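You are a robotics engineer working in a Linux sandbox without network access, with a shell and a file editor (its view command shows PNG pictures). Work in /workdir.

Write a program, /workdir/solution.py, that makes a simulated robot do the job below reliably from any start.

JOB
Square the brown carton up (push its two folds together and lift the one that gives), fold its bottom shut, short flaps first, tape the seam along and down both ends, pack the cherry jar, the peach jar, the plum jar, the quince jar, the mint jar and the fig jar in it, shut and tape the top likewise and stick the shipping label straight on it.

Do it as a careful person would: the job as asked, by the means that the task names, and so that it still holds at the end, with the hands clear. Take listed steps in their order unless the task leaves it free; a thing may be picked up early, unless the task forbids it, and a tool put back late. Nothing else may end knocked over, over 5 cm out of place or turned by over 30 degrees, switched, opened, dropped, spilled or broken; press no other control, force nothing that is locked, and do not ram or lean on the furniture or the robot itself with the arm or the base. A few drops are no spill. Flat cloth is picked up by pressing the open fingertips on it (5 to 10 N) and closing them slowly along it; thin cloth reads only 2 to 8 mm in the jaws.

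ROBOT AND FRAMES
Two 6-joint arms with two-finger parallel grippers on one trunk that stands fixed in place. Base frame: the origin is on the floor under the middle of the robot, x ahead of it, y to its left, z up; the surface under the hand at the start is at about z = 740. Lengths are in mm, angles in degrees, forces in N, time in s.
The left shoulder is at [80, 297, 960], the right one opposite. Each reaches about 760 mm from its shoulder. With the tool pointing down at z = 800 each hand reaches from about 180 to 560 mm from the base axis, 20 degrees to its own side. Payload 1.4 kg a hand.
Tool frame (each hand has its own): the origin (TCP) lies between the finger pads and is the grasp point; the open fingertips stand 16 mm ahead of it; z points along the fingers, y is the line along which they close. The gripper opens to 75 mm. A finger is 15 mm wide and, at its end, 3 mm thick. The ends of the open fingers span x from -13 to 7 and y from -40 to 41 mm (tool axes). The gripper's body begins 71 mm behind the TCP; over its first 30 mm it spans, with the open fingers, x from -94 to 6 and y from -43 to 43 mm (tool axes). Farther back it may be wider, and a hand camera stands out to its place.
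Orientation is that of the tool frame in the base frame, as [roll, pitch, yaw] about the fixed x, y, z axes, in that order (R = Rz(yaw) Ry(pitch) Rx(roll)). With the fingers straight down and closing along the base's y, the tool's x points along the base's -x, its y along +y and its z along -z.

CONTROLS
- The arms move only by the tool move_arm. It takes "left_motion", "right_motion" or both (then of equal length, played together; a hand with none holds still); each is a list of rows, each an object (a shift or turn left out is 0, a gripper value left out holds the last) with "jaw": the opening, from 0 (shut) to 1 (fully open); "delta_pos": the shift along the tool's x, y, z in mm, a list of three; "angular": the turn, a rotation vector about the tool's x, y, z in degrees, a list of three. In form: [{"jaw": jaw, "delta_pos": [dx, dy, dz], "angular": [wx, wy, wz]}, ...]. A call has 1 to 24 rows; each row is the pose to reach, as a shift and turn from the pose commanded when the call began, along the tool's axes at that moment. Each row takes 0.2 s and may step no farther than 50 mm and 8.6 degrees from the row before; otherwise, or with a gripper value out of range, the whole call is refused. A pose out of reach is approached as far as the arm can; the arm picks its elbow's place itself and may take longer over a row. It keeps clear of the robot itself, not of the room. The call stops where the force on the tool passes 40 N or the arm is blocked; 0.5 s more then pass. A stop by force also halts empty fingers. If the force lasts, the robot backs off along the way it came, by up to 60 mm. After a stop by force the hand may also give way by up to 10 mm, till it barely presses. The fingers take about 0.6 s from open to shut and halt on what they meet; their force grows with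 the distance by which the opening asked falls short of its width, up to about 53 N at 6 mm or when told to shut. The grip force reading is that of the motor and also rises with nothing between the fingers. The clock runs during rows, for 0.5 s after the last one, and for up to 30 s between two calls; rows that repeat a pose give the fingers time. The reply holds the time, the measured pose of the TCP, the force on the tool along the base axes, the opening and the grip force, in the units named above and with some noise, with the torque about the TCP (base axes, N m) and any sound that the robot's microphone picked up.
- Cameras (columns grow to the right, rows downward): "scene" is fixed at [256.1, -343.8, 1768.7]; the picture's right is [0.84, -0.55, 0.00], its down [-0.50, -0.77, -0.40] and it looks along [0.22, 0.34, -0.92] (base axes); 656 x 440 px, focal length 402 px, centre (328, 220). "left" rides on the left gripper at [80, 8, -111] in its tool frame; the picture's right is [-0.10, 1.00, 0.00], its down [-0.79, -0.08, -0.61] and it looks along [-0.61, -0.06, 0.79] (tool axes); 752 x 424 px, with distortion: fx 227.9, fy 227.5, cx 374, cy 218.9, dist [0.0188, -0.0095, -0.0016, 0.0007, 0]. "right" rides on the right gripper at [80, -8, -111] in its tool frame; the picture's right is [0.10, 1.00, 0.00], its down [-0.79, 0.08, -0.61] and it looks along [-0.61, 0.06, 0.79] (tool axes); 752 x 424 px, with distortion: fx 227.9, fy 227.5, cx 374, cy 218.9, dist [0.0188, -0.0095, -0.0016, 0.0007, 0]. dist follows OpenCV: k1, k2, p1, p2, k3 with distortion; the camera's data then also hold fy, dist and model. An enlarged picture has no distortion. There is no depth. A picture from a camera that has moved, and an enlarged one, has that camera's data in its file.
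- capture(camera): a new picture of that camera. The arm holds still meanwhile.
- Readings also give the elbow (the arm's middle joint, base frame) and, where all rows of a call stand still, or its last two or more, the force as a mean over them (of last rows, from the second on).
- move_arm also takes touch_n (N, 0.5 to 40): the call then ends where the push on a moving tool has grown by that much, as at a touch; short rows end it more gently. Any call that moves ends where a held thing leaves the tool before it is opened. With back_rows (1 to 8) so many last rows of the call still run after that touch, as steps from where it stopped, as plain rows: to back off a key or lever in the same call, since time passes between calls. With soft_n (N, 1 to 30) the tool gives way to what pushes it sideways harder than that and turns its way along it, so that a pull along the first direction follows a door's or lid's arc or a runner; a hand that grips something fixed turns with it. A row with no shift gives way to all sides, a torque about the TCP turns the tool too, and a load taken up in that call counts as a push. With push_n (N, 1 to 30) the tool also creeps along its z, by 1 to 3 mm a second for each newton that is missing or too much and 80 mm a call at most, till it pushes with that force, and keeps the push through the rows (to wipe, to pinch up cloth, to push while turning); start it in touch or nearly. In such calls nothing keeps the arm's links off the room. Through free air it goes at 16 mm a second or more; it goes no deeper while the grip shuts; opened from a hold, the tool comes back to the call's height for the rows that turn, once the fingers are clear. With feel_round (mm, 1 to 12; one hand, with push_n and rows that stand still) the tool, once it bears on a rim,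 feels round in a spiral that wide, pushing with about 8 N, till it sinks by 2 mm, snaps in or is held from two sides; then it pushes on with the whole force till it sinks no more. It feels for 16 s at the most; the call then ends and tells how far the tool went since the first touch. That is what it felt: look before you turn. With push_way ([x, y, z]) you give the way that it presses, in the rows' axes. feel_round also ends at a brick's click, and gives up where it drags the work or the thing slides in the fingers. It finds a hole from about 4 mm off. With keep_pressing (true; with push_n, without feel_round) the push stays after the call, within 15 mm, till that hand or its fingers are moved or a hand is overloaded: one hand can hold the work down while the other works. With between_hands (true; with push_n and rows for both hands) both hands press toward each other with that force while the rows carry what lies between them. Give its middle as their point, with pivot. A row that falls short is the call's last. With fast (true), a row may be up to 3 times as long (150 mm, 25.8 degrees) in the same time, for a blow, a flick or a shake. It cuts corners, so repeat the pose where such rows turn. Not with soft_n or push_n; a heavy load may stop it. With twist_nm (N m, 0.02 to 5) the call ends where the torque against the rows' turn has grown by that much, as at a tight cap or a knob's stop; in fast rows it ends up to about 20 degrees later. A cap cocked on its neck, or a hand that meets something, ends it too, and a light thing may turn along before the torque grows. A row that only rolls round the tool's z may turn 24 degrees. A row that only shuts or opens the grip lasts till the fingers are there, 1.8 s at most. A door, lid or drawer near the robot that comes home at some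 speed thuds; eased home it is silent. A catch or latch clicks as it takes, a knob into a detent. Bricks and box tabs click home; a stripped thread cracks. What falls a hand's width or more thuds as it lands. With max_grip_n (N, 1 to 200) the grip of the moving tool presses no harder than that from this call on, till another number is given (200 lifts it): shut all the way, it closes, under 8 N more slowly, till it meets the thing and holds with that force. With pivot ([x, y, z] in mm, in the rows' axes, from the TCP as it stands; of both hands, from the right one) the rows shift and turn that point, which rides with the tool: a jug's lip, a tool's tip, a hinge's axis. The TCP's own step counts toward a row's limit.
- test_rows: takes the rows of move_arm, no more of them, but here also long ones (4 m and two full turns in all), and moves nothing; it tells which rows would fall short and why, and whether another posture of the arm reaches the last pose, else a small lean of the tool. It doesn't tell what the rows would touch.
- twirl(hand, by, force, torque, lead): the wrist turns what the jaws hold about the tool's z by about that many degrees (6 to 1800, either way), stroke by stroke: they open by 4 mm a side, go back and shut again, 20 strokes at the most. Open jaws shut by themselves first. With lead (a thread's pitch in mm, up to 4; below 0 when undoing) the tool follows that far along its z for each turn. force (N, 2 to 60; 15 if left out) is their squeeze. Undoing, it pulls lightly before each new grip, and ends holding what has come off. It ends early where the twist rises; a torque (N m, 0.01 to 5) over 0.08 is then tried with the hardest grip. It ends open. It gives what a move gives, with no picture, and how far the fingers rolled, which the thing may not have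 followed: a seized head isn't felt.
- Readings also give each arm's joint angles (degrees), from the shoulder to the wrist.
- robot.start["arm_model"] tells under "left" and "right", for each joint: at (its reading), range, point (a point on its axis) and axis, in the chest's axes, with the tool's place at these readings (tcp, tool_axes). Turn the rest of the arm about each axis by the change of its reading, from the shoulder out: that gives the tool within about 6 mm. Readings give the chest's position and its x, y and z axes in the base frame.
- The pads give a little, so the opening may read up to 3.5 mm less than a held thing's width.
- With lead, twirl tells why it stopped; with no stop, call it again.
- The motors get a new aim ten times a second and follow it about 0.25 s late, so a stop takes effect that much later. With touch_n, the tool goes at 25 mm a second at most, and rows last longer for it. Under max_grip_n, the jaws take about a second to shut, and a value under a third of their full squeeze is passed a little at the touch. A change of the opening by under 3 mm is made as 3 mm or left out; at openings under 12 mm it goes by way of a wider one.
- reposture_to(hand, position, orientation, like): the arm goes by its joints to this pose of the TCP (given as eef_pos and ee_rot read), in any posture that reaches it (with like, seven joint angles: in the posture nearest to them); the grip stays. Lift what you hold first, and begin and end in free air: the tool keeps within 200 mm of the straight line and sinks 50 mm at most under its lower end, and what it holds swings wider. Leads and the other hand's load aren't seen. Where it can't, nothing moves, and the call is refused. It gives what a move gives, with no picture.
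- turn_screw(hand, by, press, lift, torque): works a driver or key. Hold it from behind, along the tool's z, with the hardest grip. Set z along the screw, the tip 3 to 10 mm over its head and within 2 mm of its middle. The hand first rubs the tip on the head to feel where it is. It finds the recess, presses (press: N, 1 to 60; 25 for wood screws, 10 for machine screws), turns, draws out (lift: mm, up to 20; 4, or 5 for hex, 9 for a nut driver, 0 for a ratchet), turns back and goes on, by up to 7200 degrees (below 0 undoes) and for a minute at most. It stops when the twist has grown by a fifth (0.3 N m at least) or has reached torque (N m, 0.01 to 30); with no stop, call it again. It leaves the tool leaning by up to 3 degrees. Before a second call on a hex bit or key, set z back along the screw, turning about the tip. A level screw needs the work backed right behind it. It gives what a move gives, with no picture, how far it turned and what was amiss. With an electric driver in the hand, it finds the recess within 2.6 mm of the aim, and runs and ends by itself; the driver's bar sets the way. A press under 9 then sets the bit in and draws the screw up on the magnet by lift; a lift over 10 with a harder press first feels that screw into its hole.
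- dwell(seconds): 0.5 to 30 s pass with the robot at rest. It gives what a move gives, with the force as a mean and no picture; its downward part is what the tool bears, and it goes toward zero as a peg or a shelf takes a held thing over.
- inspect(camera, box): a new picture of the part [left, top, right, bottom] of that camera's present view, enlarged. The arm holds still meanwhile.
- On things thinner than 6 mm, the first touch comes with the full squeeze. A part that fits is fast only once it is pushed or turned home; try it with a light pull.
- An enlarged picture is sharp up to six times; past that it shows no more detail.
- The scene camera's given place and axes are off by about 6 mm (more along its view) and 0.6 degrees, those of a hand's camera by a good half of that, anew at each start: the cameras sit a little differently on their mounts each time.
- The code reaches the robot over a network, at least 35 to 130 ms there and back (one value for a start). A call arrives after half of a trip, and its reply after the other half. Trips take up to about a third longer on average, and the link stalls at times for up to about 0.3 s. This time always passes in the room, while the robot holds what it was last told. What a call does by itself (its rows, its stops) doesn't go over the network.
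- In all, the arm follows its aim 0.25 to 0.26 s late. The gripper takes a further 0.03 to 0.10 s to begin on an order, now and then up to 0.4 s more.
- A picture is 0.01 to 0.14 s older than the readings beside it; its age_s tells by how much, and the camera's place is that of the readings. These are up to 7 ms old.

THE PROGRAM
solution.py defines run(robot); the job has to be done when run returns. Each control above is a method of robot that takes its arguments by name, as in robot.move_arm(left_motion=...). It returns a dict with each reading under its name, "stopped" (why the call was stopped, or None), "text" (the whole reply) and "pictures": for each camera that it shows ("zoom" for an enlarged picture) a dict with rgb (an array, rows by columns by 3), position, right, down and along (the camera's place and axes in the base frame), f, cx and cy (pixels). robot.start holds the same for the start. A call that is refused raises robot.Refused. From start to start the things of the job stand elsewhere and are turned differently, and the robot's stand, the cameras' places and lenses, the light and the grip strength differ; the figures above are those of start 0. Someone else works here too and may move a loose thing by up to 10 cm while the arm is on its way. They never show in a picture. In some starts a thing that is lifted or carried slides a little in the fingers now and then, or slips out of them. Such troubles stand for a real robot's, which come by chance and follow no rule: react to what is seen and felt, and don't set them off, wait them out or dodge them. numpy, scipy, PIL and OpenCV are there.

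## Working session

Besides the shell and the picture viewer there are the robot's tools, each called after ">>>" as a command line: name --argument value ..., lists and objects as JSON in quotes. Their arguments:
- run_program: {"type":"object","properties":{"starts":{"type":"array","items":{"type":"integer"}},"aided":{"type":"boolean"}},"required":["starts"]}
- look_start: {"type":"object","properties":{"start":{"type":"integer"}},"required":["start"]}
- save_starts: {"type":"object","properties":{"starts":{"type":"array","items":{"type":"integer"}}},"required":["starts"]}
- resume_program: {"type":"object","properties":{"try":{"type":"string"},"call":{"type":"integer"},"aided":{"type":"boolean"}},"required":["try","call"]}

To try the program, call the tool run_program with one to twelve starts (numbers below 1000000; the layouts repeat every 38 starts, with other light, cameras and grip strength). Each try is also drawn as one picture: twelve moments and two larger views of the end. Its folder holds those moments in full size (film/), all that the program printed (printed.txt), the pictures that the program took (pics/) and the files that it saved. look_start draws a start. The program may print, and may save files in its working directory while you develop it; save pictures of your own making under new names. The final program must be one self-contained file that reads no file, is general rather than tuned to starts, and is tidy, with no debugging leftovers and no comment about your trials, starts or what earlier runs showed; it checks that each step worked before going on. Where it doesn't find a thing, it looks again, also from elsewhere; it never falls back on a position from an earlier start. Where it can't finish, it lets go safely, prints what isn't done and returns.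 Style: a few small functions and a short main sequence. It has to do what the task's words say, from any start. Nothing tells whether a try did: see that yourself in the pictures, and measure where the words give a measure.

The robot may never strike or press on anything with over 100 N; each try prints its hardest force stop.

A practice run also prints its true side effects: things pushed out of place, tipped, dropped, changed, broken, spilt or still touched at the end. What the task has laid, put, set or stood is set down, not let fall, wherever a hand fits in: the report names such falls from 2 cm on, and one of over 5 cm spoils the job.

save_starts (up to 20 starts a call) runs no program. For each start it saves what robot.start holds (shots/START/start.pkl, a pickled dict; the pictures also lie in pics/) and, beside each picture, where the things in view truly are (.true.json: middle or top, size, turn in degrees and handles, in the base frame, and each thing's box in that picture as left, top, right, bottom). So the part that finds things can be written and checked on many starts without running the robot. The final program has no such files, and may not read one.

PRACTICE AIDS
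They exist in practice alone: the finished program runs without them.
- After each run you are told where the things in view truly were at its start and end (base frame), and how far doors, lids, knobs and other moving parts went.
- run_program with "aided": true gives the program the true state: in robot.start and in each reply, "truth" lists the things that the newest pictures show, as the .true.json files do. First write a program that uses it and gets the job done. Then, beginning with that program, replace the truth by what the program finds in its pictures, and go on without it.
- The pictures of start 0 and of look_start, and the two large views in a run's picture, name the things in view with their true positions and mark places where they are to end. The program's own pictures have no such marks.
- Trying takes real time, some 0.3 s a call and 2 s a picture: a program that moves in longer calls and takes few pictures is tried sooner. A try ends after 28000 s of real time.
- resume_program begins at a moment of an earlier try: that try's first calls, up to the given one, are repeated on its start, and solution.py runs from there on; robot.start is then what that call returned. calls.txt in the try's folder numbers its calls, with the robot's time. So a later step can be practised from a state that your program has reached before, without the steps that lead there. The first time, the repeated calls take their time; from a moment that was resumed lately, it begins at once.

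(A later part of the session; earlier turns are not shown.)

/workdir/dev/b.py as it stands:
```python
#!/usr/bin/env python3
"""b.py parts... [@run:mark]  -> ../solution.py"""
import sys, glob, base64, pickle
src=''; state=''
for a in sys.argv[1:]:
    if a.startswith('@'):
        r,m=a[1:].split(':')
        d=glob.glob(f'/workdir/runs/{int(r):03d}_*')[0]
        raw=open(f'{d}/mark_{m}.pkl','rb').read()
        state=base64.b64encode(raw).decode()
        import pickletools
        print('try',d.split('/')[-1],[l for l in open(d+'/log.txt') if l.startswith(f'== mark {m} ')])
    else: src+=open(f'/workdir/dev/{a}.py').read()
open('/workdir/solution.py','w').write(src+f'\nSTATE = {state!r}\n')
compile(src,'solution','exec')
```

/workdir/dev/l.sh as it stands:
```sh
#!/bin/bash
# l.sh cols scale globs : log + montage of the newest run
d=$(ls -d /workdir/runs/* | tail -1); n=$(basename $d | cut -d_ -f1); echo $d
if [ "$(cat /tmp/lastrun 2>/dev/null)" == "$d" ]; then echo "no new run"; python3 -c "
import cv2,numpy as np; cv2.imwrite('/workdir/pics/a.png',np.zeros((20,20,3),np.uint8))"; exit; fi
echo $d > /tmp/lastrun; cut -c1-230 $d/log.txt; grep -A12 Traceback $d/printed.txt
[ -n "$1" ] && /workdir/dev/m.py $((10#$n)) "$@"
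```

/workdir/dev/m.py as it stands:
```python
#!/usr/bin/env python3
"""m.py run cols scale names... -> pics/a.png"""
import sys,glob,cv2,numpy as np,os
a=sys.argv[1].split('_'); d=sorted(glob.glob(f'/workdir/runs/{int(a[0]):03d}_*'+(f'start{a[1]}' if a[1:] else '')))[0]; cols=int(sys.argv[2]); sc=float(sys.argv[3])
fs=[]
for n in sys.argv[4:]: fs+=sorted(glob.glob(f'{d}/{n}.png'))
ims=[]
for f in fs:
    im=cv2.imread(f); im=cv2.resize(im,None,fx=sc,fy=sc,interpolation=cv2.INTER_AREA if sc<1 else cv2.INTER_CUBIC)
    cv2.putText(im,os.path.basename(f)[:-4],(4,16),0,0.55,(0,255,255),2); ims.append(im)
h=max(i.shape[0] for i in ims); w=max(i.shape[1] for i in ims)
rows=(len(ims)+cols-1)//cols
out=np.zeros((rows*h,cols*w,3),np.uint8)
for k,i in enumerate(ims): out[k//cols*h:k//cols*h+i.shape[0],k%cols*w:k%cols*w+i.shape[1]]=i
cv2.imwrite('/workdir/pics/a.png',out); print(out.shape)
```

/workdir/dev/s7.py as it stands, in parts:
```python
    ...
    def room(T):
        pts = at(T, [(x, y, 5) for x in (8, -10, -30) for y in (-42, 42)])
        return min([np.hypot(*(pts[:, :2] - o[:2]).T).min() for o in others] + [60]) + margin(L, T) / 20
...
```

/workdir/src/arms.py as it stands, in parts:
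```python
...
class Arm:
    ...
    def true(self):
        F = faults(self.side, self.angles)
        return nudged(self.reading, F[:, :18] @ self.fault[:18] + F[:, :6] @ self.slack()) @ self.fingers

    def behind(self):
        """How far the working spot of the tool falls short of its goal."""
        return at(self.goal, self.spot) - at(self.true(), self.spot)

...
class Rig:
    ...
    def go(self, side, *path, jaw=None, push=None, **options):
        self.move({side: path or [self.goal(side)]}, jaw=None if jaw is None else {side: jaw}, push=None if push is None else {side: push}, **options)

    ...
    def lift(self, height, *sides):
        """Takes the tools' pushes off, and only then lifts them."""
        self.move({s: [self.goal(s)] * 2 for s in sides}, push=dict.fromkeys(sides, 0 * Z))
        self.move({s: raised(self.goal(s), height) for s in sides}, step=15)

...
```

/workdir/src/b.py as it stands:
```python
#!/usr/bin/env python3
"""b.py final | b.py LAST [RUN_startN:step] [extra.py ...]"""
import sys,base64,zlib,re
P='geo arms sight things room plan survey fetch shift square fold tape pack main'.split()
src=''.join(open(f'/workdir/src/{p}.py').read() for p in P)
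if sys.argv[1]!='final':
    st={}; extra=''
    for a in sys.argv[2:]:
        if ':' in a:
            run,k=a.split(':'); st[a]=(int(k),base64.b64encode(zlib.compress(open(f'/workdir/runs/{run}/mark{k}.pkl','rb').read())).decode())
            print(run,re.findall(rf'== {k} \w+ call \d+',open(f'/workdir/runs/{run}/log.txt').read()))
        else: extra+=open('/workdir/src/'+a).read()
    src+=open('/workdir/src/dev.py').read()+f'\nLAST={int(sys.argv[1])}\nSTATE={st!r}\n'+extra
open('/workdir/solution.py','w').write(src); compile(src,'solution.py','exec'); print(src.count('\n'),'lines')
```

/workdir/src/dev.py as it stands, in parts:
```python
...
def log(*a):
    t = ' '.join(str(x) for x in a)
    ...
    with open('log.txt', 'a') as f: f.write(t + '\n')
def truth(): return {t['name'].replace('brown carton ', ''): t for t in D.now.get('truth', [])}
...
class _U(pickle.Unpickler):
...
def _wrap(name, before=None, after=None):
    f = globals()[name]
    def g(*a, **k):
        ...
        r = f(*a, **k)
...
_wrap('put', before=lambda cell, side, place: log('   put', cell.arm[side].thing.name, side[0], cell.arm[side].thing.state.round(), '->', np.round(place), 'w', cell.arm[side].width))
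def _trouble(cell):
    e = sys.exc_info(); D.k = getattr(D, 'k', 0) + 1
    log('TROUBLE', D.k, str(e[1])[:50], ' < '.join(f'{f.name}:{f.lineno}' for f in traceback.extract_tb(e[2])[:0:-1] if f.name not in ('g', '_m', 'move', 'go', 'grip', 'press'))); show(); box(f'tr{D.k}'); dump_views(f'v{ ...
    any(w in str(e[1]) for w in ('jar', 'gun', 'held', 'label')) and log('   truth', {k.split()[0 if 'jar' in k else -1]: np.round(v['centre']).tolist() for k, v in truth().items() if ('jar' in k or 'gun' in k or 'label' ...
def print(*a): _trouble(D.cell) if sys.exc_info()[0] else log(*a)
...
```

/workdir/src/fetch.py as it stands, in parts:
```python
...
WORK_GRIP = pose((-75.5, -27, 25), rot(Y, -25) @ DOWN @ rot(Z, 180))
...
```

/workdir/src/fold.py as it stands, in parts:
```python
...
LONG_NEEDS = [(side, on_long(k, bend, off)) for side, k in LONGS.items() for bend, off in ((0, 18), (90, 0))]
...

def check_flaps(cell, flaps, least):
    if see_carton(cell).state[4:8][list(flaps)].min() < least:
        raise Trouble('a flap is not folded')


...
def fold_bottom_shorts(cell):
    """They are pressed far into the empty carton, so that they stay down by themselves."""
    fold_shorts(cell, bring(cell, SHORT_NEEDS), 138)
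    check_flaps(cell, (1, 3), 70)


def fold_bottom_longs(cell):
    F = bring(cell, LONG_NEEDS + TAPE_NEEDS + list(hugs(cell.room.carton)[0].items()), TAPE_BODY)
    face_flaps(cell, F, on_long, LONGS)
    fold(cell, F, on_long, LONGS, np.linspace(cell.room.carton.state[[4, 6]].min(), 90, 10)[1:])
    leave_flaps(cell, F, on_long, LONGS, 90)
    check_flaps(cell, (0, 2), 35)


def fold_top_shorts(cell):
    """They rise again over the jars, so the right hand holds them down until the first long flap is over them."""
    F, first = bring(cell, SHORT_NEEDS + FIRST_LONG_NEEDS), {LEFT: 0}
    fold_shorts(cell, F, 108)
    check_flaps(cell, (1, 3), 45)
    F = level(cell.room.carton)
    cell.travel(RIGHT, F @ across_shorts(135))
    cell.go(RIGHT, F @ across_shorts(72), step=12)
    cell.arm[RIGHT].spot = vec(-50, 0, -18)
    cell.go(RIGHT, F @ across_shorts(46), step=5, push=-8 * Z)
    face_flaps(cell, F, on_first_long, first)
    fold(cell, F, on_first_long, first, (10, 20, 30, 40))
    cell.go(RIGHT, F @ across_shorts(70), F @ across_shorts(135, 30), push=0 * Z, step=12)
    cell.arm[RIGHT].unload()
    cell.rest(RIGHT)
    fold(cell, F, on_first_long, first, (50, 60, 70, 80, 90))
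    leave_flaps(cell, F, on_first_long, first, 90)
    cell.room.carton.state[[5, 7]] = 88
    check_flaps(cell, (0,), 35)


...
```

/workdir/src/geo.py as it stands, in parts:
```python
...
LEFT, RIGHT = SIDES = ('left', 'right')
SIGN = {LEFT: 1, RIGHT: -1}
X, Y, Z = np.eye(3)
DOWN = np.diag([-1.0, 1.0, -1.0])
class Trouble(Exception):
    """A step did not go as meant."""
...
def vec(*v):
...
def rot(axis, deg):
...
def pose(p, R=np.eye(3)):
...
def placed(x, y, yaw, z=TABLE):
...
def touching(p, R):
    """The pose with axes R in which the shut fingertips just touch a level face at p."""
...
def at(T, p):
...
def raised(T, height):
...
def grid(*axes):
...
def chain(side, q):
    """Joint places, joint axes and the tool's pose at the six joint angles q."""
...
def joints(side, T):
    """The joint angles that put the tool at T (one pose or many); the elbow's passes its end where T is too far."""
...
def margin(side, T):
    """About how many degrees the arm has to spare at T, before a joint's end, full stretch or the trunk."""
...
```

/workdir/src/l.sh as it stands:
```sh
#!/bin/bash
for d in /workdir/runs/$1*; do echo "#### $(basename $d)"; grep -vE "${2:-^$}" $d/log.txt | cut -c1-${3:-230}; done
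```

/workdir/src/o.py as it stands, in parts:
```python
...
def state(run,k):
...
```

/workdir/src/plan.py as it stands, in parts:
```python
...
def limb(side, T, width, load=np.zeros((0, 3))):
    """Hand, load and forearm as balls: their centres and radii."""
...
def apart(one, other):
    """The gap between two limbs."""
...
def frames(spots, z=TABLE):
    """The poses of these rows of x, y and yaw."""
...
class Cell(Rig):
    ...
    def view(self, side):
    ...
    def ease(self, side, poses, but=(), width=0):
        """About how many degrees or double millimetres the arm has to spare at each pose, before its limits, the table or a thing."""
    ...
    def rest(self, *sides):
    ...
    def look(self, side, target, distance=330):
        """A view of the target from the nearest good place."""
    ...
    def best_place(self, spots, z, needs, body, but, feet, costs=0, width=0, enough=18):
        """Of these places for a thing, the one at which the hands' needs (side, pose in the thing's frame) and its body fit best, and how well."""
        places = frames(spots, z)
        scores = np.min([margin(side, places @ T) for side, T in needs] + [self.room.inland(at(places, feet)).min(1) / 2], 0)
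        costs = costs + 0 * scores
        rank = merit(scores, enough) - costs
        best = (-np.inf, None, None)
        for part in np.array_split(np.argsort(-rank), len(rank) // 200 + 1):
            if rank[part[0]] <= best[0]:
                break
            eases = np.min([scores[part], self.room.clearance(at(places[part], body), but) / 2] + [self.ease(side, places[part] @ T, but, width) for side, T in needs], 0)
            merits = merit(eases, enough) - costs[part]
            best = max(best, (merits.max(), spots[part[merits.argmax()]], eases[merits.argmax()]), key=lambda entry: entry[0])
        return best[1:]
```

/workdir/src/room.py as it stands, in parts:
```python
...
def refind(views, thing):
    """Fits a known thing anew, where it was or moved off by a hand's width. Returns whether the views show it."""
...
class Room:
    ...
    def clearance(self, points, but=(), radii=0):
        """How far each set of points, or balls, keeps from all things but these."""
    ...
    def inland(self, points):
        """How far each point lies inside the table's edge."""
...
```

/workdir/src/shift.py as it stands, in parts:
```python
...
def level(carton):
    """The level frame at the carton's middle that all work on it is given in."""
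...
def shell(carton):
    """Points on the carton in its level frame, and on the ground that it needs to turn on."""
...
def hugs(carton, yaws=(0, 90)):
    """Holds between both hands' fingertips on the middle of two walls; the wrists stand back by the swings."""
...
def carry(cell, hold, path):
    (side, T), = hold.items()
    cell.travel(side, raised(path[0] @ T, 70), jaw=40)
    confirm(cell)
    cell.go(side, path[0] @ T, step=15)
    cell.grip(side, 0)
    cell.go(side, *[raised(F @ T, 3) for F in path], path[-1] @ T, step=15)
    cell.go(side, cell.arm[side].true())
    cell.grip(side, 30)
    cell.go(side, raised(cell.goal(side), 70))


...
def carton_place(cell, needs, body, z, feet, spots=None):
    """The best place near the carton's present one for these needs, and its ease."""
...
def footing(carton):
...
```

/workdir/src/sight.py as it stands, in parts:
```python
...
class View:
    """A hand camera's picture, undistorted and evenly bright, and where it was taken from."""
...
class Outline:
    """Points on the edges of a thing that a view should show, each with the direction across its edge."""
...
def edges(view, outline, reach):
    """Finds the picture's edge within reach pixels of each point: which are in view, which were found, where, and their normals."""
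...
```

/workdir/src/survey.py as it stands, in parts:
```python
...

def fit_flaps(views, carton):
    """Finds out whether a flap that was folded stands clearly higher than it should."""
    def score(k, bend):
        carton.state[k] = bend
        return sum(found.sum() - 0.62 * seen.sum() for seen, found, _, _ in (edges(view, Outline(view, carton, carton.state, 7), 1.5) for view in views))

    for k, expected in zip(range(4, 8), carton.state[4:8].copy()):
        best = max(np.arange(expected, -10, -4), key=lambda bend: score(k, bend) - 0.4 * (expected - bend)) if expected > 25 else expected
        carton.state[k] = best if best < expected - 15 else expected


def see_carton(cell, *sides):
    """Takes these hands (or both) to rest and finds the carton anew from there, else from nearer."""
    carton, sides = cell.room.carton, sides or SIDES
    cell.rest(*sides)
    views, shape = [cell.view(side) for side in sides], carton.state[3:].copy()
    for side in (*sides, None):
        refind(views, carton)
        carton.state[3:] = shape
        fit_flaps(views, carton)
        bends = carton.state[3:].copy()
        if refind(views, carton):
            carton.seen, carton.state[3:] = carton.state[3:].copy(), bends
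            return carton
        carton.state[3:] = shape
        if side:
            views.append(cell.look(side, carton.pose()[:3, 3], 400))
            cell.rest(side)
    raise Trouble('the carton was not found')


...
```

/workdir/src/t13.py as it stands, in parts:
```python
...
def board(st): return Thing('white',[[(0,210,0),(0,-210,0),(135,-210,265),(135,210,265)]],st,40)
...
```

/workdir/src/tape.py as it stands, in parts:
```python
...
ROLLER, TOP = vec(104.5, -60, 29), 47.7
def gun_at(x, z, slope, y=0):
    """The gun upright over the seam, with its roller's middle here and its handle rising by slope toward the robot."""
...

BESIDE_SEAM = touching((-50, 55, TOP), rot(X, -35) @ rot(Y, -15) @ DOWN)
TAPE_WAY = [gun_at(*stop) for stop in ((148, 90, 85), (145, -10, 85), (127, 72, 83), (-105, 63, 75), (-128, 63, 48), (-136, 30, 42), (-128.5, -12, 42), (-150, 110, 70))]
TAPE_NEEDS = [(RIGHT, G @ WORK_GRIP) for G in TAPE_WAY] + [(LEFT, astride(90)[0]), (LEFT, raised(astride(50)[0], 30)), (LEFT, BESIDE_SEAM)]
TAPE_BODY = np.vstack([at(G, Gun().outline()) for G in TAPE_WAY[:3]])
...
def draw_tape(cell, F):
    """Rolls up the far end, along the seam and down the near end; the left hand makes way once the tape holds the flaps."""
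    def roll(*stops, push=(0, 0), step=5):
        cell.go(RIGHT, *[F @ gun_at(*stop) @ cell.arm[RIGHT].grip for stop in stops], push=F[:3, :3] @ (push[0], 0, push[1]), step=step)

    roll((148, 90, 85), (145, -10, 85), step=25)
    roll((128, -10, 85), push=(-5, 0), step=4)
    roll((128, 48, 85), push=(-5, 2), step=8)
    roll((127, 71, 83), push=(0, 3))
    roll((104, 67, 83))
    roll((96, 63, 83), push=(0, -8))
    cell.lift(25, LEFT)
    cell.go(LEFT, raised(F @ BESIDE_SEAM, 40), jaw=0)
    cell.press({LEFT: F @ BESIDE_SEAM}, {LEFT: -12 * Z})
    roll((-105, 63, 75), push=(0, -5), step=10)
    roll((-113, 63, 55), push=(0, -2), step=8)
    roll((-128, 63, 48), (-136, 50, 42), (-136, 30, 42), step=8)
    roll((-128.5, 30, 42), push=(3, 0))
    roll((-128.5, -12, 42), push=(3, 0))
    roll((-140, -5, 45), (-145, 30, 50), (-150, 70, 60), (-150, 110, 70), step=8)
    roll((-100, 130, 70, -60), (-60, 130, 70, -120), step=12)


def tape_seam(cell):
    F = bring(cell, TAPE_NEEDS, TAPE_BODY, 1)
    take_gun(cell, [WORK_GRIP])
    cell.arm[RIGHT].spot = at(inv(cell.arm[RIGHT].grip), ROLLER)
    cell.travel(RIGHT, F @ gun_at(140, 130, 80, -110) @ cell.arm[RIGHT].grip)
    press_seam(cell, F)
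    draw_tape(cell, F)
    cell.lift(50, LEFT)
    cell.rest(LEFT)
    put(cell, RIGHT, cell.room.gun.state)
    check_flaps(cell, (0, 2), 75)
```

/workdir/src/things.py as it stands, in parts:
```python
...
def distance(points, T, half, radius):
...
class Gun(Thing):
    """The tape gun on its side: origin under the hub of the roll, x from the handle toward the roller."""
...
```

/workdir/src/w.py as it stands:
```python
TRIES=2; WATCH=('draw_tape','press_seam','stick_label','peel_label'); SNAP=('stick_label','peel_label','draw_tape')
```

```bash
cd /workdir/src; ./l.sh 072 | cut -c1-210
```

```text
#### 072_start9
== 10 fold_top_longs call 521 t 0
 shift ['left'] to [435 -20] -45 ease 9
 shift ['left'] to [435 -20] -45 ease 9
 shift ['left'] to [435 -20] -45 ease 9
 at [420 -25 -47] ease 4
TROUBLE 1 the carton was moved confirm:1041 < face_flaps:1466 < fold_top_longs:1543
 [562] | l [457 73 934] off [2 -5 1] P[-0 -1 0] w0.0 | r [334 -31 934] off [-3 1 -1] P[6 1 -6] w0.0
 [563] tr1 est [408 -12 -47 87 30 70 -0 88] [92 35 78 -2 86] true [423 -32 787] az -47 up 1.00 bbf:90 btf:47 bw:90 ftf:-1 ltf:86 lw:90 rtf:87 rw:90
 shift ['left'] to [435 -20] -45 ease 9
 shift ['left'] to [435 -20] -45 ease 9
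 shift ['left'] to [435 -20] -45 ease 9
 at [422 -26 -47] ease 4
 [637] s10 est [426 -29 -47 87 52 70 52 36] [91 54 78 51 38] true [423 -32 787] az -47 up 1.00 bbf:90 btf:52 bw:90 ftf:50 ltf:87 lw:90 rtf:87 rw:90
== 11 tape_seam call 637 t 1250
 at [426 -29 -47] ease 5
 [649] press_:1581 | l [387 13 876] off [-2 2 -3] P[1 -1 -5] w72.8
 [650] press_:1581 | l [390 13 864] off [1 3 -5] P[0 -1 -6] w59.8
 [651] press_:1581 | l [388 11 850] off [-0 0 -9] P[-1 1 -6] w51.4
 [652] press_:1581 | l [388 12 839] off [-1 1 -8] P[-0 0 -14] w46.9
 [654] draw_t:1590 bbf:90 btf:90 bw:90 ftf:90 ltf:90 lw:90 rtf:90 | r [517 -136 785] off [-8 -1 -1] P[6 4 -8] w21.7
 [656] draw_t:1591 bbf:90 btf:90 bw:90 ftf:90 ltf:90 lw:90 rtf:90 | r [508 -120 785] off [-5 3 -1] P[-3 3 0] w21.7
 [657] heard: snap, rip, rip
 [658] draw_t:1592 bbf:90 btf:90 bw:90 ftf:90 ltf:90 lw:90 rtf:90 | r [499 -100 852] off [-14 22 8] P[-3 0 0] w21.7
 [660] draw_t:1593 bbf:90 btf:90 bw:90 ftf:90 ltf:90 lw:90 rtf:90 | r [519 -119 876] off [7 2 9] P[-1 -1 1] w21.7
 [662] draw_t:1594 bbf:90 btf:90 bw:90 ftf:90 ltf:90 lw:90 rtf:90 | r [491 -102 863] off [-6 3 0] P[1 1 -1] w21.7
 [664] draw_t:1595 bbf:90 btf:90 bw:90 ftf:90 ltf:90 lw:90 rtf:90 | r [479 -100 851] off [-12 -1 -8] P[0 1 -6] w21.7
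 [666] draw_t:1596 bbf:90 btf:90 bw:90 ftf:90 ltf:90 lw:90 rtf:90 | l [386 13 842] off [-3 2 -6] P[1 -1 1] w47.2
 [668] draw_t:1596 bbf:90 btf:90 bw:90 ftf:90 ltf:90 lw:90 rtf:90 | l [392 11 871] off [3 -0 -2] P[-2 2 6] w47.2
 [670] draw_t:1597 bbf:90 btf:90 bw:90 ftf:90 ltf:90 lw:90 rtf:90 | l [439 50 888] off [6 3 -2] P[-2 0 2] w0.0
 [672] draw_t:1598 bbf:90 btf:90 bw:90 ftf:90 ltf:90 lw:90 rtf:90 | l [435 49 851] off [2 1 1] P[-0 -3 -4] w0.0
 [674] draw_t:1598 bbf:90 btf:90 bw:90 ftf:90 ltf:90 lw:90 rtf:90 | l [437 50 840] off [4 3 -10] P[0 -1 -7] w0.0
 [675] heard: snap
 [676] draw_t:1599 bbf:90 btf:90 bw:90 ftf:90 ltf:90 lw:90 rtf:90 | r [345 45 852] off [-9 -3 -7] P[0 -0 -4] w21.7
 [677] STOP ['right hand out of reach, approached as far as the arm can: row 2 (row 2: the arm would meet the other arm; short by 4.0 mm and 1.0 degrees)']
 [679] draw_t:1600 bbf:90 btf:90 bw:90 ftf:90 ltf:90 lw:90 rtf:90 | r [348 46 852] off [-0 0 -1] P[-0 -0 -4] w21.7
 [680] STOP ['right hand out of reach, approached as far as the arm can: row 1 (row 1: the arm would meet the other arm; short by 14.0 mm and 4.0 degrees)']
TROUBLE 2 a pose was out of reach check:320 < roll:1588 < draw_tape:1601 < tape_seam:1614
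 [681] | l [438 52 840] off [5 4 -10] P[-0 -1 -7] w0.0 | r [345 49 852] off [-1 0 -0] P[1 0 -5] w21.7
 [682] tr2 est [426 -29 -47 87 90 90 90 90] [91 54 78 51 38] true [423 -32 787] az -47 up 1.00 bbf:90 btf:90 bw:90 ftf:90 ltf:90 lw:90 rtf:90
 put tape gun r [421 -591 42] -> [421 -591 42] w 21.7
 at [421 -28 -47] ease 3
 [709] press_:1581 | l [385 13 891] off [2 1 1] P[1 -1 -5] w74.9
 [710] press_:1581 | l [383 15 875] off [-1 3 -4] P[2 -1 -6] w74.9
 [711] press_:1581 | l [374 20 853] off [-10 8 -11] P[1 -1 -5] w54.9
 [712] press_:1581 | l [370 24 839] off [-13 12 -9] P[2 -2 -19] w46.9
 [714] draw_t:1590 bbf:90 btf:90 bw:90 ftf:90 ltf:90 lw:90 rtf:90 | r [509 -132 784] off [-11 1 -2] P[5 3 -6] w21.7
 [716] draw_t:1591 bbf:90 btf:90 bw:90 ftf:90 ltf:90 lw:90 rtf:90 | r [506 -121 785] off [-3 -0 -1] P[-3 3 1] w21.7
 [718] draw_t:1592 bbf:90 btf:90 bw:90 ftf:90 ltf:90 lw:90 rtf:90 | r [484 -93 848] off [-25 28 4] P[-2 -0 1] w21.7
 [720] draw_t:1593 bbf:90 btf:90 bw:90 ftf:90 ltf:90 lw:90 rtf:90 | r [517 -120 875] off [9 0 8] P[-1 -1 1] w21.7
 [722] draw_t:1594 bbf:90 btf:90 bw:90 ftf:90 ltf:90 lw:90 rtf:90 | r [494 -102 867] off [2 2 4] P[1 1 -2] w21.7
 [724] draw_t:1595 bbf:90 btf:90 bw:90 ftf:90 ltf:90 lw:90 rtf:90 | r [473 -102 848] off [-14 -4 -11] P[-0 0 -4] w21.7
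 [726] draw_t:1596 bbf:90 btf:90 bw:90 ftf:90 ltf:90 lw:90 rtf:90 | l [375 21 842] off [-9 9 -5] P[3 -3 -2] w46.9
 [728] draw_t:1596 bbf:90 btf:90 bw:90 ftf:90 ltf:90 lw:90 rtf:90 | l [386 12 871] off [2 1 -1] P[-2 2 6] w46.9
 [730] draw_t:1597 bbf:90 btf:90 bw:90 ftf:90 ltf:90 lw:90 rtf:90 | l [434 51 889] off [6 2 -1] P[-2 -0 1] w0.0
 [732] draw_t:1598 bbf:90 btf:90 bw:90 ftf:90 ltf:90 lw:90 rtf:90 | l [430 50 851] off [2 1 1] P[-1 -2 -3] w0.0
 [734] draw_t:1598 bbf:90 btf:90 bw:90 ftf:90 ltf:90 lw:90 rtf:90 | l [432 51 840] off [4 2 -10] P[0 -1 -7] w0.0
 [736] draw_t:1599 bbf:90 btf:90 bw:90 ftf:90 ltf:90 lw:90 rtf:90 | r [340 41 849] off [-9 -8 -9] P[-1 -0 -3] w21.7
 [737] STOP ['right hand out of reach, approached as far as the arm can: row 3 (row 3: the arm would meet the other arm; short by 7.0 mm and 2.0 degrees)']
 [739] draw_t:1600 bbf:90 btf:90 bw:90 ftf:90 ltf:90 lw:90 rtf:90 | r [333 48 847] off [-9 4 -3] P[1 -0 -5] w21.7
 [740] STOP ['right hand out of reach, approached as far as the arm can: row 1 (row 1: the arm would meet the other arm; short by 9.0 mm and 2.0 degrees)']
TROUBLE 3 a pose was out of reach check:320 < roll:1588 < draw_tape:1601 < tape_seam:1614
 [741] | l [432 51 840] off [4 2 -10] P[0 -0 -6] w0.0 | r [330 46 843] off [-3 -0 -2] P[-0 -0 -4] w21.7
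 [742] tr3 est [421 -28 -47 87 90 90 90 90] [92 34 63 66 90] true [423 -32 787] az -47 up 1.00 bbf:90 btf:90 bw:90 ftf:90 ltf:90 lw:90 rtf:90
FAILED Trouble('tape_seam') attempt:1752
 [742] | l [432 51 840] off [4 2 -10] P[0 -0 -6] w0.0 | r [330 46 843] off [-3 -0 -2] P[-0 -0 -4] w21.7
 [743] fail est [421 -28 -47 87 90 90 90 90] [92 34 63 66 90] true [423 -32 787] az -47 up 1.00 bbf:90 btf:90 bw:90 ftf:90 ltf:90 lw:90 rtf:90
```

```bash
cd /workdir/src; ./m.py 2 1.0 '072*/v1_*'; ls ../runs/072_start9/pics | head -50 | tr '\n' ' '
```

```text
578_zoom.json 578_zoom.png 580_left.json 580_left.png 581_right.json 581_right.png 589_left.json 589_left.png 590_right.json 590_right.png 592_left.json 592_left.png 593_right.json 593_right.png 601_left.json 601_left.png 602_right.json 602_right.png 604_left.json 604_left.png 605_right.json 605_right.png 614_left.json 614_left.png 615_right.json 615_right.png 619_left.json 619_left.png 620_right.json 620_right.png 621_zoom.json 621_zoom.png 629_left.json 629_left.png 630_right.json 630_right.png 632_left.json 632_left.png 633_right.json 633_right.png 641_left.json 641_left.png 642_right.json 642_right.png 645_left.json 645_left.png 646_right.json 646_right.png 654_left.json 654_left.png 
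```

View /workdir/pics/a.png

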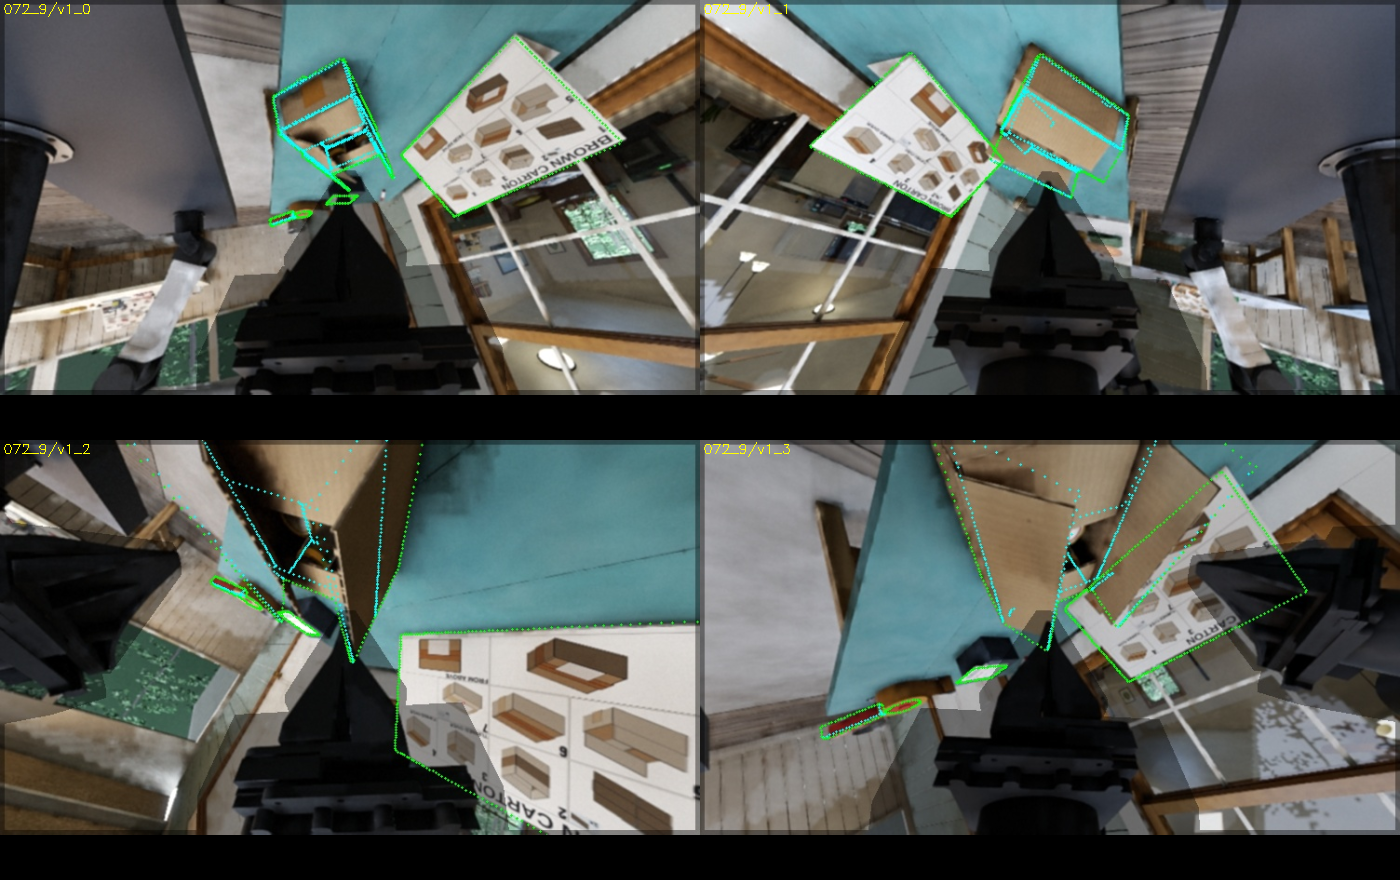

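```bash
cd /workdir/src; cat > t.py <<'E'
from o import *
c=state('072_start9',11); 
F=placed(426,-29,-47,787.2)
way=[(96,63,83),(50,63,81),(0,63,79),(-50,63,77),(-105,63,75),(-113,63,55),(-128,63,48),(-136,30,42),(-128.5,-12,42),(-150,110,70)]
def lim(side,T): 
    P,A,_=chain(side,joints(side,T)); 
    pts=np.vstack([np.linspace(P[2],P[3],8),np.linspace(P[3],P[5],4),np.linspace(P[5],at(T,(-44,0,-70)),4),np.linspace(at(T,(-44,0,-70)),at(T,(0,0,10)),4)])
    return pts
for x in (-50,-10,20,50):
  for tilt,lean in ((35,15),(45,15),(35,0)):
    L=F@touching((x,55,TOP),rot(X,-tilt)@rot(Y,-lean)@DOWN)
    out=[];o2=[];o3=[]
    for s in way:
        G=F@gun_at(*s); R=G@WORK_GRIP
        out.append(apart(limb(LEFT,L,0),limb(RIGHT,R,22)))
        o2.append(norm(lim(LEFT,L)[:,None]-lim(RIGHT,R),axis=-1).min())
        cs,rs=limb(LEFT,L,0); o3.append(min((distance(cs,G@T,h,r)-rs).min() for T,h,r in Gun.parts))
    print(x,tilt,lean,round(margin(LEFT,L)),np.round(out).astype(int),np.round(o2).astype(int),np.round(o3).astype(int))
E
python3 t.py; ls /workdir/pics | head -30; python3 -c "
import cv2;print(cv2.imread('/workdir/runs/072_start9/pics/578_zoom.png').shape)"
```

```text
-50 35 15 22 [120  96  92  85  61  30  24  47  72  28] [202 171 148 140 123 113 112 145 177  86] [82 55 36 23 24  1  1 47 56 24]
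-50 45 15 13 [134 114 111  97  72  38  36  51  68  38] [214 185 167 157 130 112 105 134 165  97] [92 68 36 23 24 16 15 45 59 43]
-50 35 0 -12 [107  95  87  62  38  10   3  18  41  31] [178 147 131 119  94  68  55  78 111  82] [51 39 32 24 25  9  3 18 38 13]
-10 35 15 4 [100  92  89  67  45  18  14  37  53  19] [177 153 140 126 102  84  78 108 141  73] [60 41 23 23 35  2  1 33 56 20]
-10 45 15 -9 [117 112 107  83  57  25  15  25  47  51] [191 170 162 139 112  84  69  84 116 102] [71 44 23 23 51 26 17 25 41 30]
-10 35 0 -23 [95 95 83 61 34  2 -5 12 36 18] [148 118 108 123  90  61  47  72 105  69] [41 35 24 24 28  3 -4 13 34  4]
20 35 15 -12 [92 92 84 60 35  8  0 18 41 26] [155 134 130 117  91  66  53  80 112  77] [51 26 23 31 37  6  0 18 39  9]
20 45 15 -16 [111 112 103  76  49  18   9  19  43  41] [169 148 144 133 105  77  62  79 111  93] [54 26 23 31 52 20 12 21 38 23]
20 35 0 -32 [ 96  95  77  54  31  -3 -10   8  32   7] [130 105  96 118  92  57  41  69 102  58] [38 24 24 32 18 -1 -9 10 32  0]
50 35 15 -20 [93 93 82 59 33  3 -5 14 37 16] [133 114 119 121  89  61  47  75 108  69] [33 23 23 35 27  1 -5 14 36  4]
50 45 15 -24 [111 112  98  73  44  12   3  14  38  31] [148 128 129 135 100  71  56  74 106  82] [33 23 23 51 41 15  6 17 35 15]
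50 35 0 -41 [ 96  94  84  49  26  -7 -14   5  29  -2] [112  97  93 113  96  53  37  65  98  49] [ 31  24  24  39  12  -5 -13   6  30  -1]
a.png
b.png
m0.png
m1.png
m2.png
m3.png
m4.png
m5.png
m6.png
(440, 656, 3)
```

```bash
cd /workdir/src; cat > t.py <<'E'
from o import *
way=[(-105,63,75),(-113,63,55),(-128,63,48),(-136,30,42),(-128.5,-12,42),(-150,70,60)]
Fs=[placed(x,y,a,z) for x,y,a in ((426,-29,-47),(430,-20,-35),(400,-40,-55)) for z in (787.2,861.3)]
print([round(min(margin(RIGHT,F@G@WORK_GRIP) for G in TAPE_WAY)) for F in Fs])
res=[]
for x,y,tilt,lean,spin in grid((-95,-75,-50,-25),(50,65),(25,35,45,55),(10,20,30,40),(-40,0,40)):
    R=rot(Z,spin)@rot(X,-tilt)@rot(Y,-lean)@DOWN
    T=touching((x,y,TOP),R); m=[];a=[];g=[]
    for F in Fs:
        L=F@T; m.append(min(margin(LEFT,L),margin(LEFT,raised(L,30)))); l=limb(LEFT,L,0)
        Gs=np.array([F@gun_at(*s) for s in way])
        a.append(apart(l,limb(RIGHT,Gs@WORK_GRIP,22)).min()); g.append(min((distance(l[0],G@T2,h,r)-l[1]).min() for G in Gs for T2,h,r in Gun.parts))
    res.append((min(min(m)*4+20,min(a),min(g)+35),x,y,tilt,lean,spin,np.round(m).astype(int).tolist(),np.round(a).astype(int).tolist(),np.round(g).astype(int).tolist(),round(np.degrees(np.arccos(-R[2,2])))))
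for r in sorted(res,key=lambda r:-r[0])[:22]: print(round(r[0]),*r[1:])
E
python3 t.py
```

```text
[6, 11, 6, 11, 4, 6]
25 -95.0 65.0 55.0 40.0 0.0 [25, 25, 30, 30, 24, 24] [61, 52, 61, 61, 47, 25] [31, 25, 31, 31, 27, 8] 64
24 -95.0 65.0 55.0 30.0 0.0 [28, 20, 29, 29, 20, 6] [61, 43, 74, 74, 39, 24] [31, 18, 31, 31, 16, 0] 60
23 -95.0 50.0 55.0 40.0 0.0 [26, 26, 31, 31, 24, 24] [51, 44, 51, 51, 44, 23] [16, 16, 16, 16, 16, -1] 64
23 -95.0 65.0 45.0 40.0 0.0 [33, 33, 39, 39, 32, 32] [56, 45, 56, 56, 42, 23] [31, 21, 31, 31, 19, -2] 57
21 -75.0 65.0 55.0 30.0 0.0 [28, 20, 30, 30, 20, 7] [55, 40, 77, 77, 36, 21] [31, 14, 31, 31, 11, 0] 60
20 -75.0 65.0 55.0 10.0 40.0 [36, 36, 41, 41, 34, 34] [22, 22, 22, 22, 22, 20] [7, 7, 7, 7, 7, -5] 56
20 -95.0 65.0 55.0 10.0 40.0 [35, 35, 36, 36, 33, 33] [20, 20, 20, 20, 20, 20] [15, 15, 15, 15, 15, 0] 56
20 -50.0 65.0 55.0 30.0 0.0 [28, 20, 30, 30, 20, 6] [51, 38, 86, 86, 31, 20] [26, 15, 33, 33, 8, 2] 60
19 -75.0 65.0 55.0 40.0 0.0 [26, 26, 31, 31, 24, 24] [62, 46, 62, 62, 40, 19] [31, 21, 31, 31, 21, -2] 64
18 -75.0 65.0 45.0 40.0 0.0 [34, 34, 40, 40, 32, 32] [55, 40, 56, 56, 38, 18] [31, 14, 31, 31, 11, -8] 57
17 -75.0 50.0 55.0 40.0 0.0 [26, 26, 32, 32, 25, 25] [49, 42, 49, 49, 38, 17] [16, 13, 16, 16, 13, -4] 64
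17 -95.0 50.0 45.0 40.0 0.0 [34, 34, 37, 37, 32, 32] [46, 40, 46, 46, 37, 17] [16, 15, 16, 16, 16, -3] 57
16 -95.0 50.0 55.0 30.0 0.0 [28, 24, 30, 30, 25, 11] [57, 38, 60, 60, 33, 16] [16, 14, 16, 16, 10, -10] 60
16 -95.0 50.0 55.0 10.0 40.0 [36, 36, 33, 33, 34, 34] [16, 16, 16, 16, 16, 16] [2, 2, 2, 2, 2, -2] 56
15 -75.0 65.0 55.0 20.0 40.0 [40, 40, 36, 36, 37, 37] [15, 15, 15, 15, 15, 15] [0, 0, 0, 0, 0, -5] 57
15 -75.0 50.0 55.0 30.0 0.0 [28, 25, 30, 30, 26, 12] [50, 34, 64, 64, 29, 15] [16, 8, 16, 16, 3, -11] 60
15 -95.0 65.0 35.0 40.0 0.0 [42, 42, 39, 39, 40, 40] [50, 38, 53, 53, 38, 15] [25, 11, 31, 31, 9, -5] 51
15 -75.0 50.0 55.0 20.0 40.0 [42, 42, 33, 33, 38, 38] [17, 17, 17, 17, 17, 15] [-7, -7, -7, -7, -7, -14] 57
14 -95.0 65.0 45.0 30.0 0.0 [36, 27, 39, 39, 31, 17] [60, 40, 64, 64, 36, 14] [31, 18, 31, 31, 16, -8] 52
13 -25.0 65.0 55.0 30.0 0.0 [25, 17, 30, 30, 17, 3] [47, 36, 94, 84, 27, 13] [23, 17, 45, 45, 8, 5] 60
13 -50.0 65.0 55.0 10.0 40.0 [37, 37, 42, 42, 34, 34] [36, 36, 36, 36, 35, 13] [7, 7, 7, 7, 7, -6] 56
13 -95.0 65.0 55.0 30.0 40.0 [37, 37, 25, 27, 37, 37] [19, 19, 19, 19, 19, 13] [-2, -2, -2, -2, -2, -6] 60
```

```bash
cd /workdir/src; ./e <<'E'
fn('survey.py','fit_flaps','''
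def likelier(views, carton, flaps, bend):
    """How much better the views bear out the carton with these flaps at this bend than with them as they are thought to be."""
    def score():
        found = [edges(view, Outline(view, carton, carton.state, 7), 2)[:2] for view in views]
        return sum(hits.sum() - 0.62 * seen.sum() for seen, hits in found)

    before, thought = score(), carton.state.copy()
    carton.state[4:8][list(flaps)] = bend
    after, carton.state = score(), thought
    return after - before
''')
fn('survey.py','see_carton','''
def see_carton(cell):
    """Takes the hands to rest and finds the carton anew from there, else from nearer. Returns the views."""
    carton = cell.room.carton
    cell.rest()
    views, shape = [cell.view(side) for side in SIDES], carton.state[3:].copy()
    for side in (*SIDES, None):
        found = refind(views, carton)
        carton.seen, carton.state[3:] = carton.state[3:].copy(), shape
        if found:
            return views
        if side:
            views.append(cell.look(side, carton.pose()[:3, 3], 400))
            cell.rest(side)
    raise Trouble('the carton was not found')
''')
fn('fold.py','check_flaps','''
def check_flaps(cell, flaps, unfolded=0):
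    """Makes sure that these flaps have not sprung back to where they stood."""
    views, carton = see_carton(cell), cell.room.carton
    if likelier(views, carton, flaps, unfolded) > 15:
        carton.state[4:8][list(flaps)] = unfolded
        raise Trouble('the flaps do not stay down')
''')
sub('fold.py','check_flaps(cell, (1, 3), 70)','check_flaps(cell, (1, 3))')
sub('fold.py','check_flaps(cell, (0, 2), 35)','check_flaps(cell, (0, 2))',0)
sub('fold.py','check_flaps(cell, (1, 3), 45)','check_flaps(cell, (1, 3))')
sub('fold.py','check_flaps(cell, (0,), 35)','check_flaps(cell, (0,))')
sub('tape.py','check_flaps(cell, (0, 2), 75)','check_flaps(cell, (0, 2), 52)')
sub('tape.py',"BESIDE_SEAM = touching((-50, 55, TOP), rot(X, -35) @ rot(Y, -15) @ DOWN)","BESIDE_SEAM = touching((-80, 62, TOP), rot(X, -52) @ rot(Y, -33) @ DOWN)")
sub('tape.py',"(LEFT, BESIDE_SEAM)]","(LEFT, BESIDE_SEAM), (LEFT, raised(BESIDE_SEAM, 30))]\nTAPE_NEEDS += [(BOTH, (BESIDE_SEAM, G @ WORK_GRIP)) for G in TAPE_WAY[4:6]]")
sub('tape.py',"cell.go(LEFT, raised(F @ BESIDE_SEAM, 40), jaw=0)","cell.go(LEFT, raised(F @ BESIDE_SEAM, 30), jaw=0)")
sub('tape.py',"""    roll((-140, -5, 45), (-145, 30, 50), (-150, 70, 60), (-150, 110, 70), step=8)
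""","""    roll((-140, -5, 45), (-145, 30, 50), step=8)
    cell.lift(40, LEFT)
    cell.rest(LEFT)
    roll((-150, 70, 60), (-150, 110, 70), step=8)
""")
sub('tape.py',"""    cell.lift(50, LEFT)
    cell.rest(LEFT)
    put""","""    put""")
sub('geo.py',"SIGN = {","BOTH = 'both'\nSIGN = {")
sub('plan.py',"""        places = frames(spots, z)
        scores""","""        places, pairs, needs = frames(spots, z), [T for side, T in needs if side == BOTH], [need for need in needs if need[0] != BOTH]
        scores""")
sub('plan.py',"""            eases = np.min([scores[part], self.room.clearance(at(places[part], body), but) / 2] + [self.ease(side, places[part] @ T, but, width) for side, T in needs], 0)
""","""            F = places[part]
            eases = np.min([scores[part], self.room.clearance(at(F, body), but) / 2, *[self.ease(side, F @ T, but, width) for side, T in needs],
                            *[(apart(limb(LEFT, F @ A, 0), limb(RIGHT, F @ B, 0)) - 35) / 2 for A, B in pairs]], 0)
""")
sub('shift.py',"""    cell.go(side, *[raised(F @ T, 3) for F in path], path[-1] @ T, step=15)
    cell.go(side, cell.arm[side].true())
""","""    cell.go(side, *[raised(F @ T, 3) for F in path], path[-1] @ T, step=15)
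    for _ in range(3):
        cell.go(side, push=cell.arm[side].push + 0.3 * cell.arm[side].behind() * (1, 1, 0), hold=1)
    cell.go(side, push=0 * Z, hold=1)
""")
E
cat > t.py <<'E'
from o import *
for run,k in (('062_start9',3),('062_start0',3),('062_start20',3),('062_start26',3)):
    c=state(run,k); r=c.room; print(run,r.board.state.round(),round(400-r.inland(vec(400,0,0))))
    for st in ((0,0,0,0,0,0,0,0),(0,0,0,0,90,90,90,90)):
        r.carton.state=vec(420,0,-45,90,*st); r.carton.axes=np.eye(3); t0=time.time()
        if st[-1]: r.jars=[]
        needs=LONG_NEEDS+TAPE_NEEDS+(list(hugs(r.carton)[0].items()) if not st[-1] else [])
        p,e=carton_place(c,needs,np.vstack([TAPE_BODY,shell(r.carton)]),level(r.carton)[2,3],footing(r.carton))
        F=placed(*p,level(r.carton)[2,3])
        print('  ',p,round(e,1),[round(margin(s,F@T)) if s!=BOTH else round(apart(limb(LEFT,F@T[0],0),limb(RIGHT,F@T[1],0))) for s,T in needs],round(time.time()-t0,1))
E
python3 t.py
```

```text
062_start9 [743.  15.  -1.] 292
   [450.  -20.  -37.5] 17.2 [31, 45, 23, 33, 18, 38, 28, 43, 33, 20, 17, 40, 34, 22, 31, 31, 76, 82, 19, 22] 0.8
   [435.   0. -45.] 6.5 [36, 49, 17, 19, 42, 53, 47, 36, 17, 12, 6, 29, 46, 40, 29, 29, 59, 77] 0.5
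062_start0 [702. -47.   4.] 250
   [450.  -20.  -37.5] 17.4 [31, 45, 23, 33, 18, 38, 28, 43, 33, 20, 17, 40, 34, 22, 31, 31, 76, 82, 19, 22] 0.7
   [420.   0. -45.] 6.5 [39, 50, 13, 17, 45, 56, 50, 31, 12, 7, 6, 29, 44, 43, 29, 29, 66, 86] 0.5
062_start20 [572. -36.  -0.] 150
   [420. -40. -45.] 8.2 [29, 44, 20, 22, 33, 50, 40, 38, 33, 20, 9, 38, 36, 23, 30, 30, 57, 67, 16, 13] 0.6
   [420.   0. -45.] 5.7 [39, 50, 13, 17, 45, 56, 50, 31, 12, 7, 6, 29, 44, 43, 29, 29, 66, 86] 0.4
062_start26 [681. 122.  -3.] 201
   [450.  -20.  -37.5] 17.4 [31, 45, 23, 33, 18, 38, 28, 43, 33, 20, 17, 40, 34, 22, 31, 31, 76, 82, 19, 22] 0.6
   [420.   0. -45.] 6.5 [39, 50, 13, 17, 45, 56, 50, 31, 12, 7, 6, 29, 44, 43, 29, 29, 66, 86] 0.4
```

```bash
cd /workdir/src; df -h /workdir | tail -1; ./e <<'E'
sub('dev.py',"def _trouble(cell):","""_wrap('likelier', after=lambda r, views, carton, flaps, bend: log('   likelier', flaps, bend, round(r)))
def _keep(v):
    return dict({k: getattr(v, k) for k in ('tool', 'faults', 'mount', 'lens')}, side=v.arm.side, fault=v.arm.fault, clear=zlib.compress(np.packbits(v.clear)), at=v.at)
_vi = View.__init__
def _vinit(self, arm, other, picture): _vi(self, arm, other, picture); self.at = picture['position']
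View.__init__ = _vinit
_refind = refind
def refind(views, thing):
    before = thing.state.copy(); r = _refind(views, thing)
    with open('refind.pkl', 'ab') as f: pickle.dump(dict(n=D.n, by=traceback.extract_stack()[-2].name, name=thing.name, axes=getattr(thing, 'axes', None), before=before, after=thing.state.copy(), found=r, truth=truth(), views=[_keep(v) for v in views]), f)
    return r
def _trouble(cell):""")
E
cat > x4.py <<'E'

_run0 = attempt
def attempt(cell, step, tries):
    c = cell.room.carton
    if step.__name__ == 'fold_top_longs': c.state[3:] = (90, 52, 88, 0, 88, 90, 90, 90, 90)
    return _run0(cell, step, tries)
E
./b.py 13 071_start9:10 x2.py w.py x4.py
```

```text
/dev/vda        252G  4.2G   77G   6% /
071_start9 ['== 10 fold_top_longs call 521']
1904 lines
```

>>> resume_program --try "071_start9" --call 521 --aided true

```text
start 9: the program ran to its end; ended at 1350 s after 192 calls; force stops 0; side effects: none; picture: runs/073_start9/film.png
truly, at the start (base frame, mm): brown carton middle [508.0, 115.0, 742.0], turned -87.0 degrees; cherry jar middle [434.0, 298.0, 770.0], turned 159.0 degrees; brown carton inside top [468.0, 113.0, 818.0], turned -87.0 degrees; peach jar middle [330.0, 244.0, 770.0], turned -130.0 degrees; plum jar middle [525.0, 525.0, 770.0], turned -178.0 degrees; quince jar middle [695.0, 195.0, 770.0], turned 15.0 degrees; mint jar middle [350.0, 395.0, 770.0], turned -92.0 degrees; fig jar middle [594.0, 511.0, 770.0], turned -88.0 degrees; shipping label middle [552.0, -402.0, 815.0], turned -97.0 degrees; brown carton back bottom flap middle [433.0, -39.0, 751.0], turned to 0.0 degrees (shut 90.0, open 0.0); brown carton right bottom flap middle [439.0, -74.0, 744.0], turned to -0.0 degrees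 (shut 90.0, open 0.0); brown carton front bottom flap middle [424.0, 110.0, 742.0], turned to 0.0 degrees (shut 90.0, open 0.0); brown carton left bottom flap middle [426.0, 146.0, 748.0], turned to 0.0 degrees (shut 90.0, open 0.0); brown carton back wall middle [516.0, -35.0, 751.0], turned to 178.0 degrees (shut 90.0, open 0.0); brown carton left wall middle [506.0, 150.0, 748.0], turned to 2.0 degrees (shut 90.0, open 0.0); brown carton back top flap middle [600.0, -30.0, 751.0], turned to 0.0 degrees (shut 90.0, open 0.0)
truly, at the end (base frame, mm): brown carton middle [545.0, 44.0, 787.0], turned -29.0 degrees; shipping label middle [489.0, -59.0, 835.0], turned -120.0 degrees; brown carton back top flap middle [490.0, -58.0, 833.0], turned to 90.0 degrees (shut 90.0, open 0.0); brown carton left top flap middle [444.0, 12.0, 829.0], turned to 89.9 degrees (shut 90.0, open 0.0); brown carton back wall middle [472.0, -91.0, 787.0], turned to 90.3 degrees (shut 90.0, open 0.0); brown carton left wall middle [410.0, 30.0, 787.0], turned to 89.7 degrees (shut 90.0, open 0.0); brown carton front top flap middle [527.0, 11.0, 833.0], turned to 90.2 degrees (shut 90.0, open 0.0); red tape gun middle [545.0, -255.0, 769.0], turned 6.0 degrees; brown carton right top flap middle [573.0, -59.0, 829.0], turned to 89.9 degrees (shut 90.0, open 0.0)
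truly, parts that move: brown carton back bottom flap turns from 90 (shut) to 0 (open) degrees: 0 at the start, 0 to 90.1 on the way, 90 at the end; brown carton right bottom flap turns from 90 (shut) to 0 (open) degrees: -0 at the start, -0 to 89.7 on the way, 89.7 at the end; brown carton front bottom flap turns from 90 (shut) to 0 (open) degrees: 0 at the start, 0 to 90.1 on the way, 90 at the end; brown carton left bottom flap turns from 90 (shut) to 0 (open) degrees: 0 at the start, 0 to 89.8 on the way, 89.7 at the end; brown carton back wall turns from 90 (shut) to 0 (open) degrees: 178 at the start, 90.2 to 178 on the way, 90.3 at the end; brown carton left wall turns from 90 (shut) to 0 (open) degrees: 2 at the start, 2 to 89.8 on the way, 89.7 at the end; brown carton back top flap turns from 90 (shut) to 0 (open) degrees: 0 at the start, 0 to 90.3 on the way, 90 at the end; brown carton right top flap turns from 90 (shut) to 0 (open) degrees: 86.8 at the start, 86.8 to 90 on the way, 89.9 at the end
```

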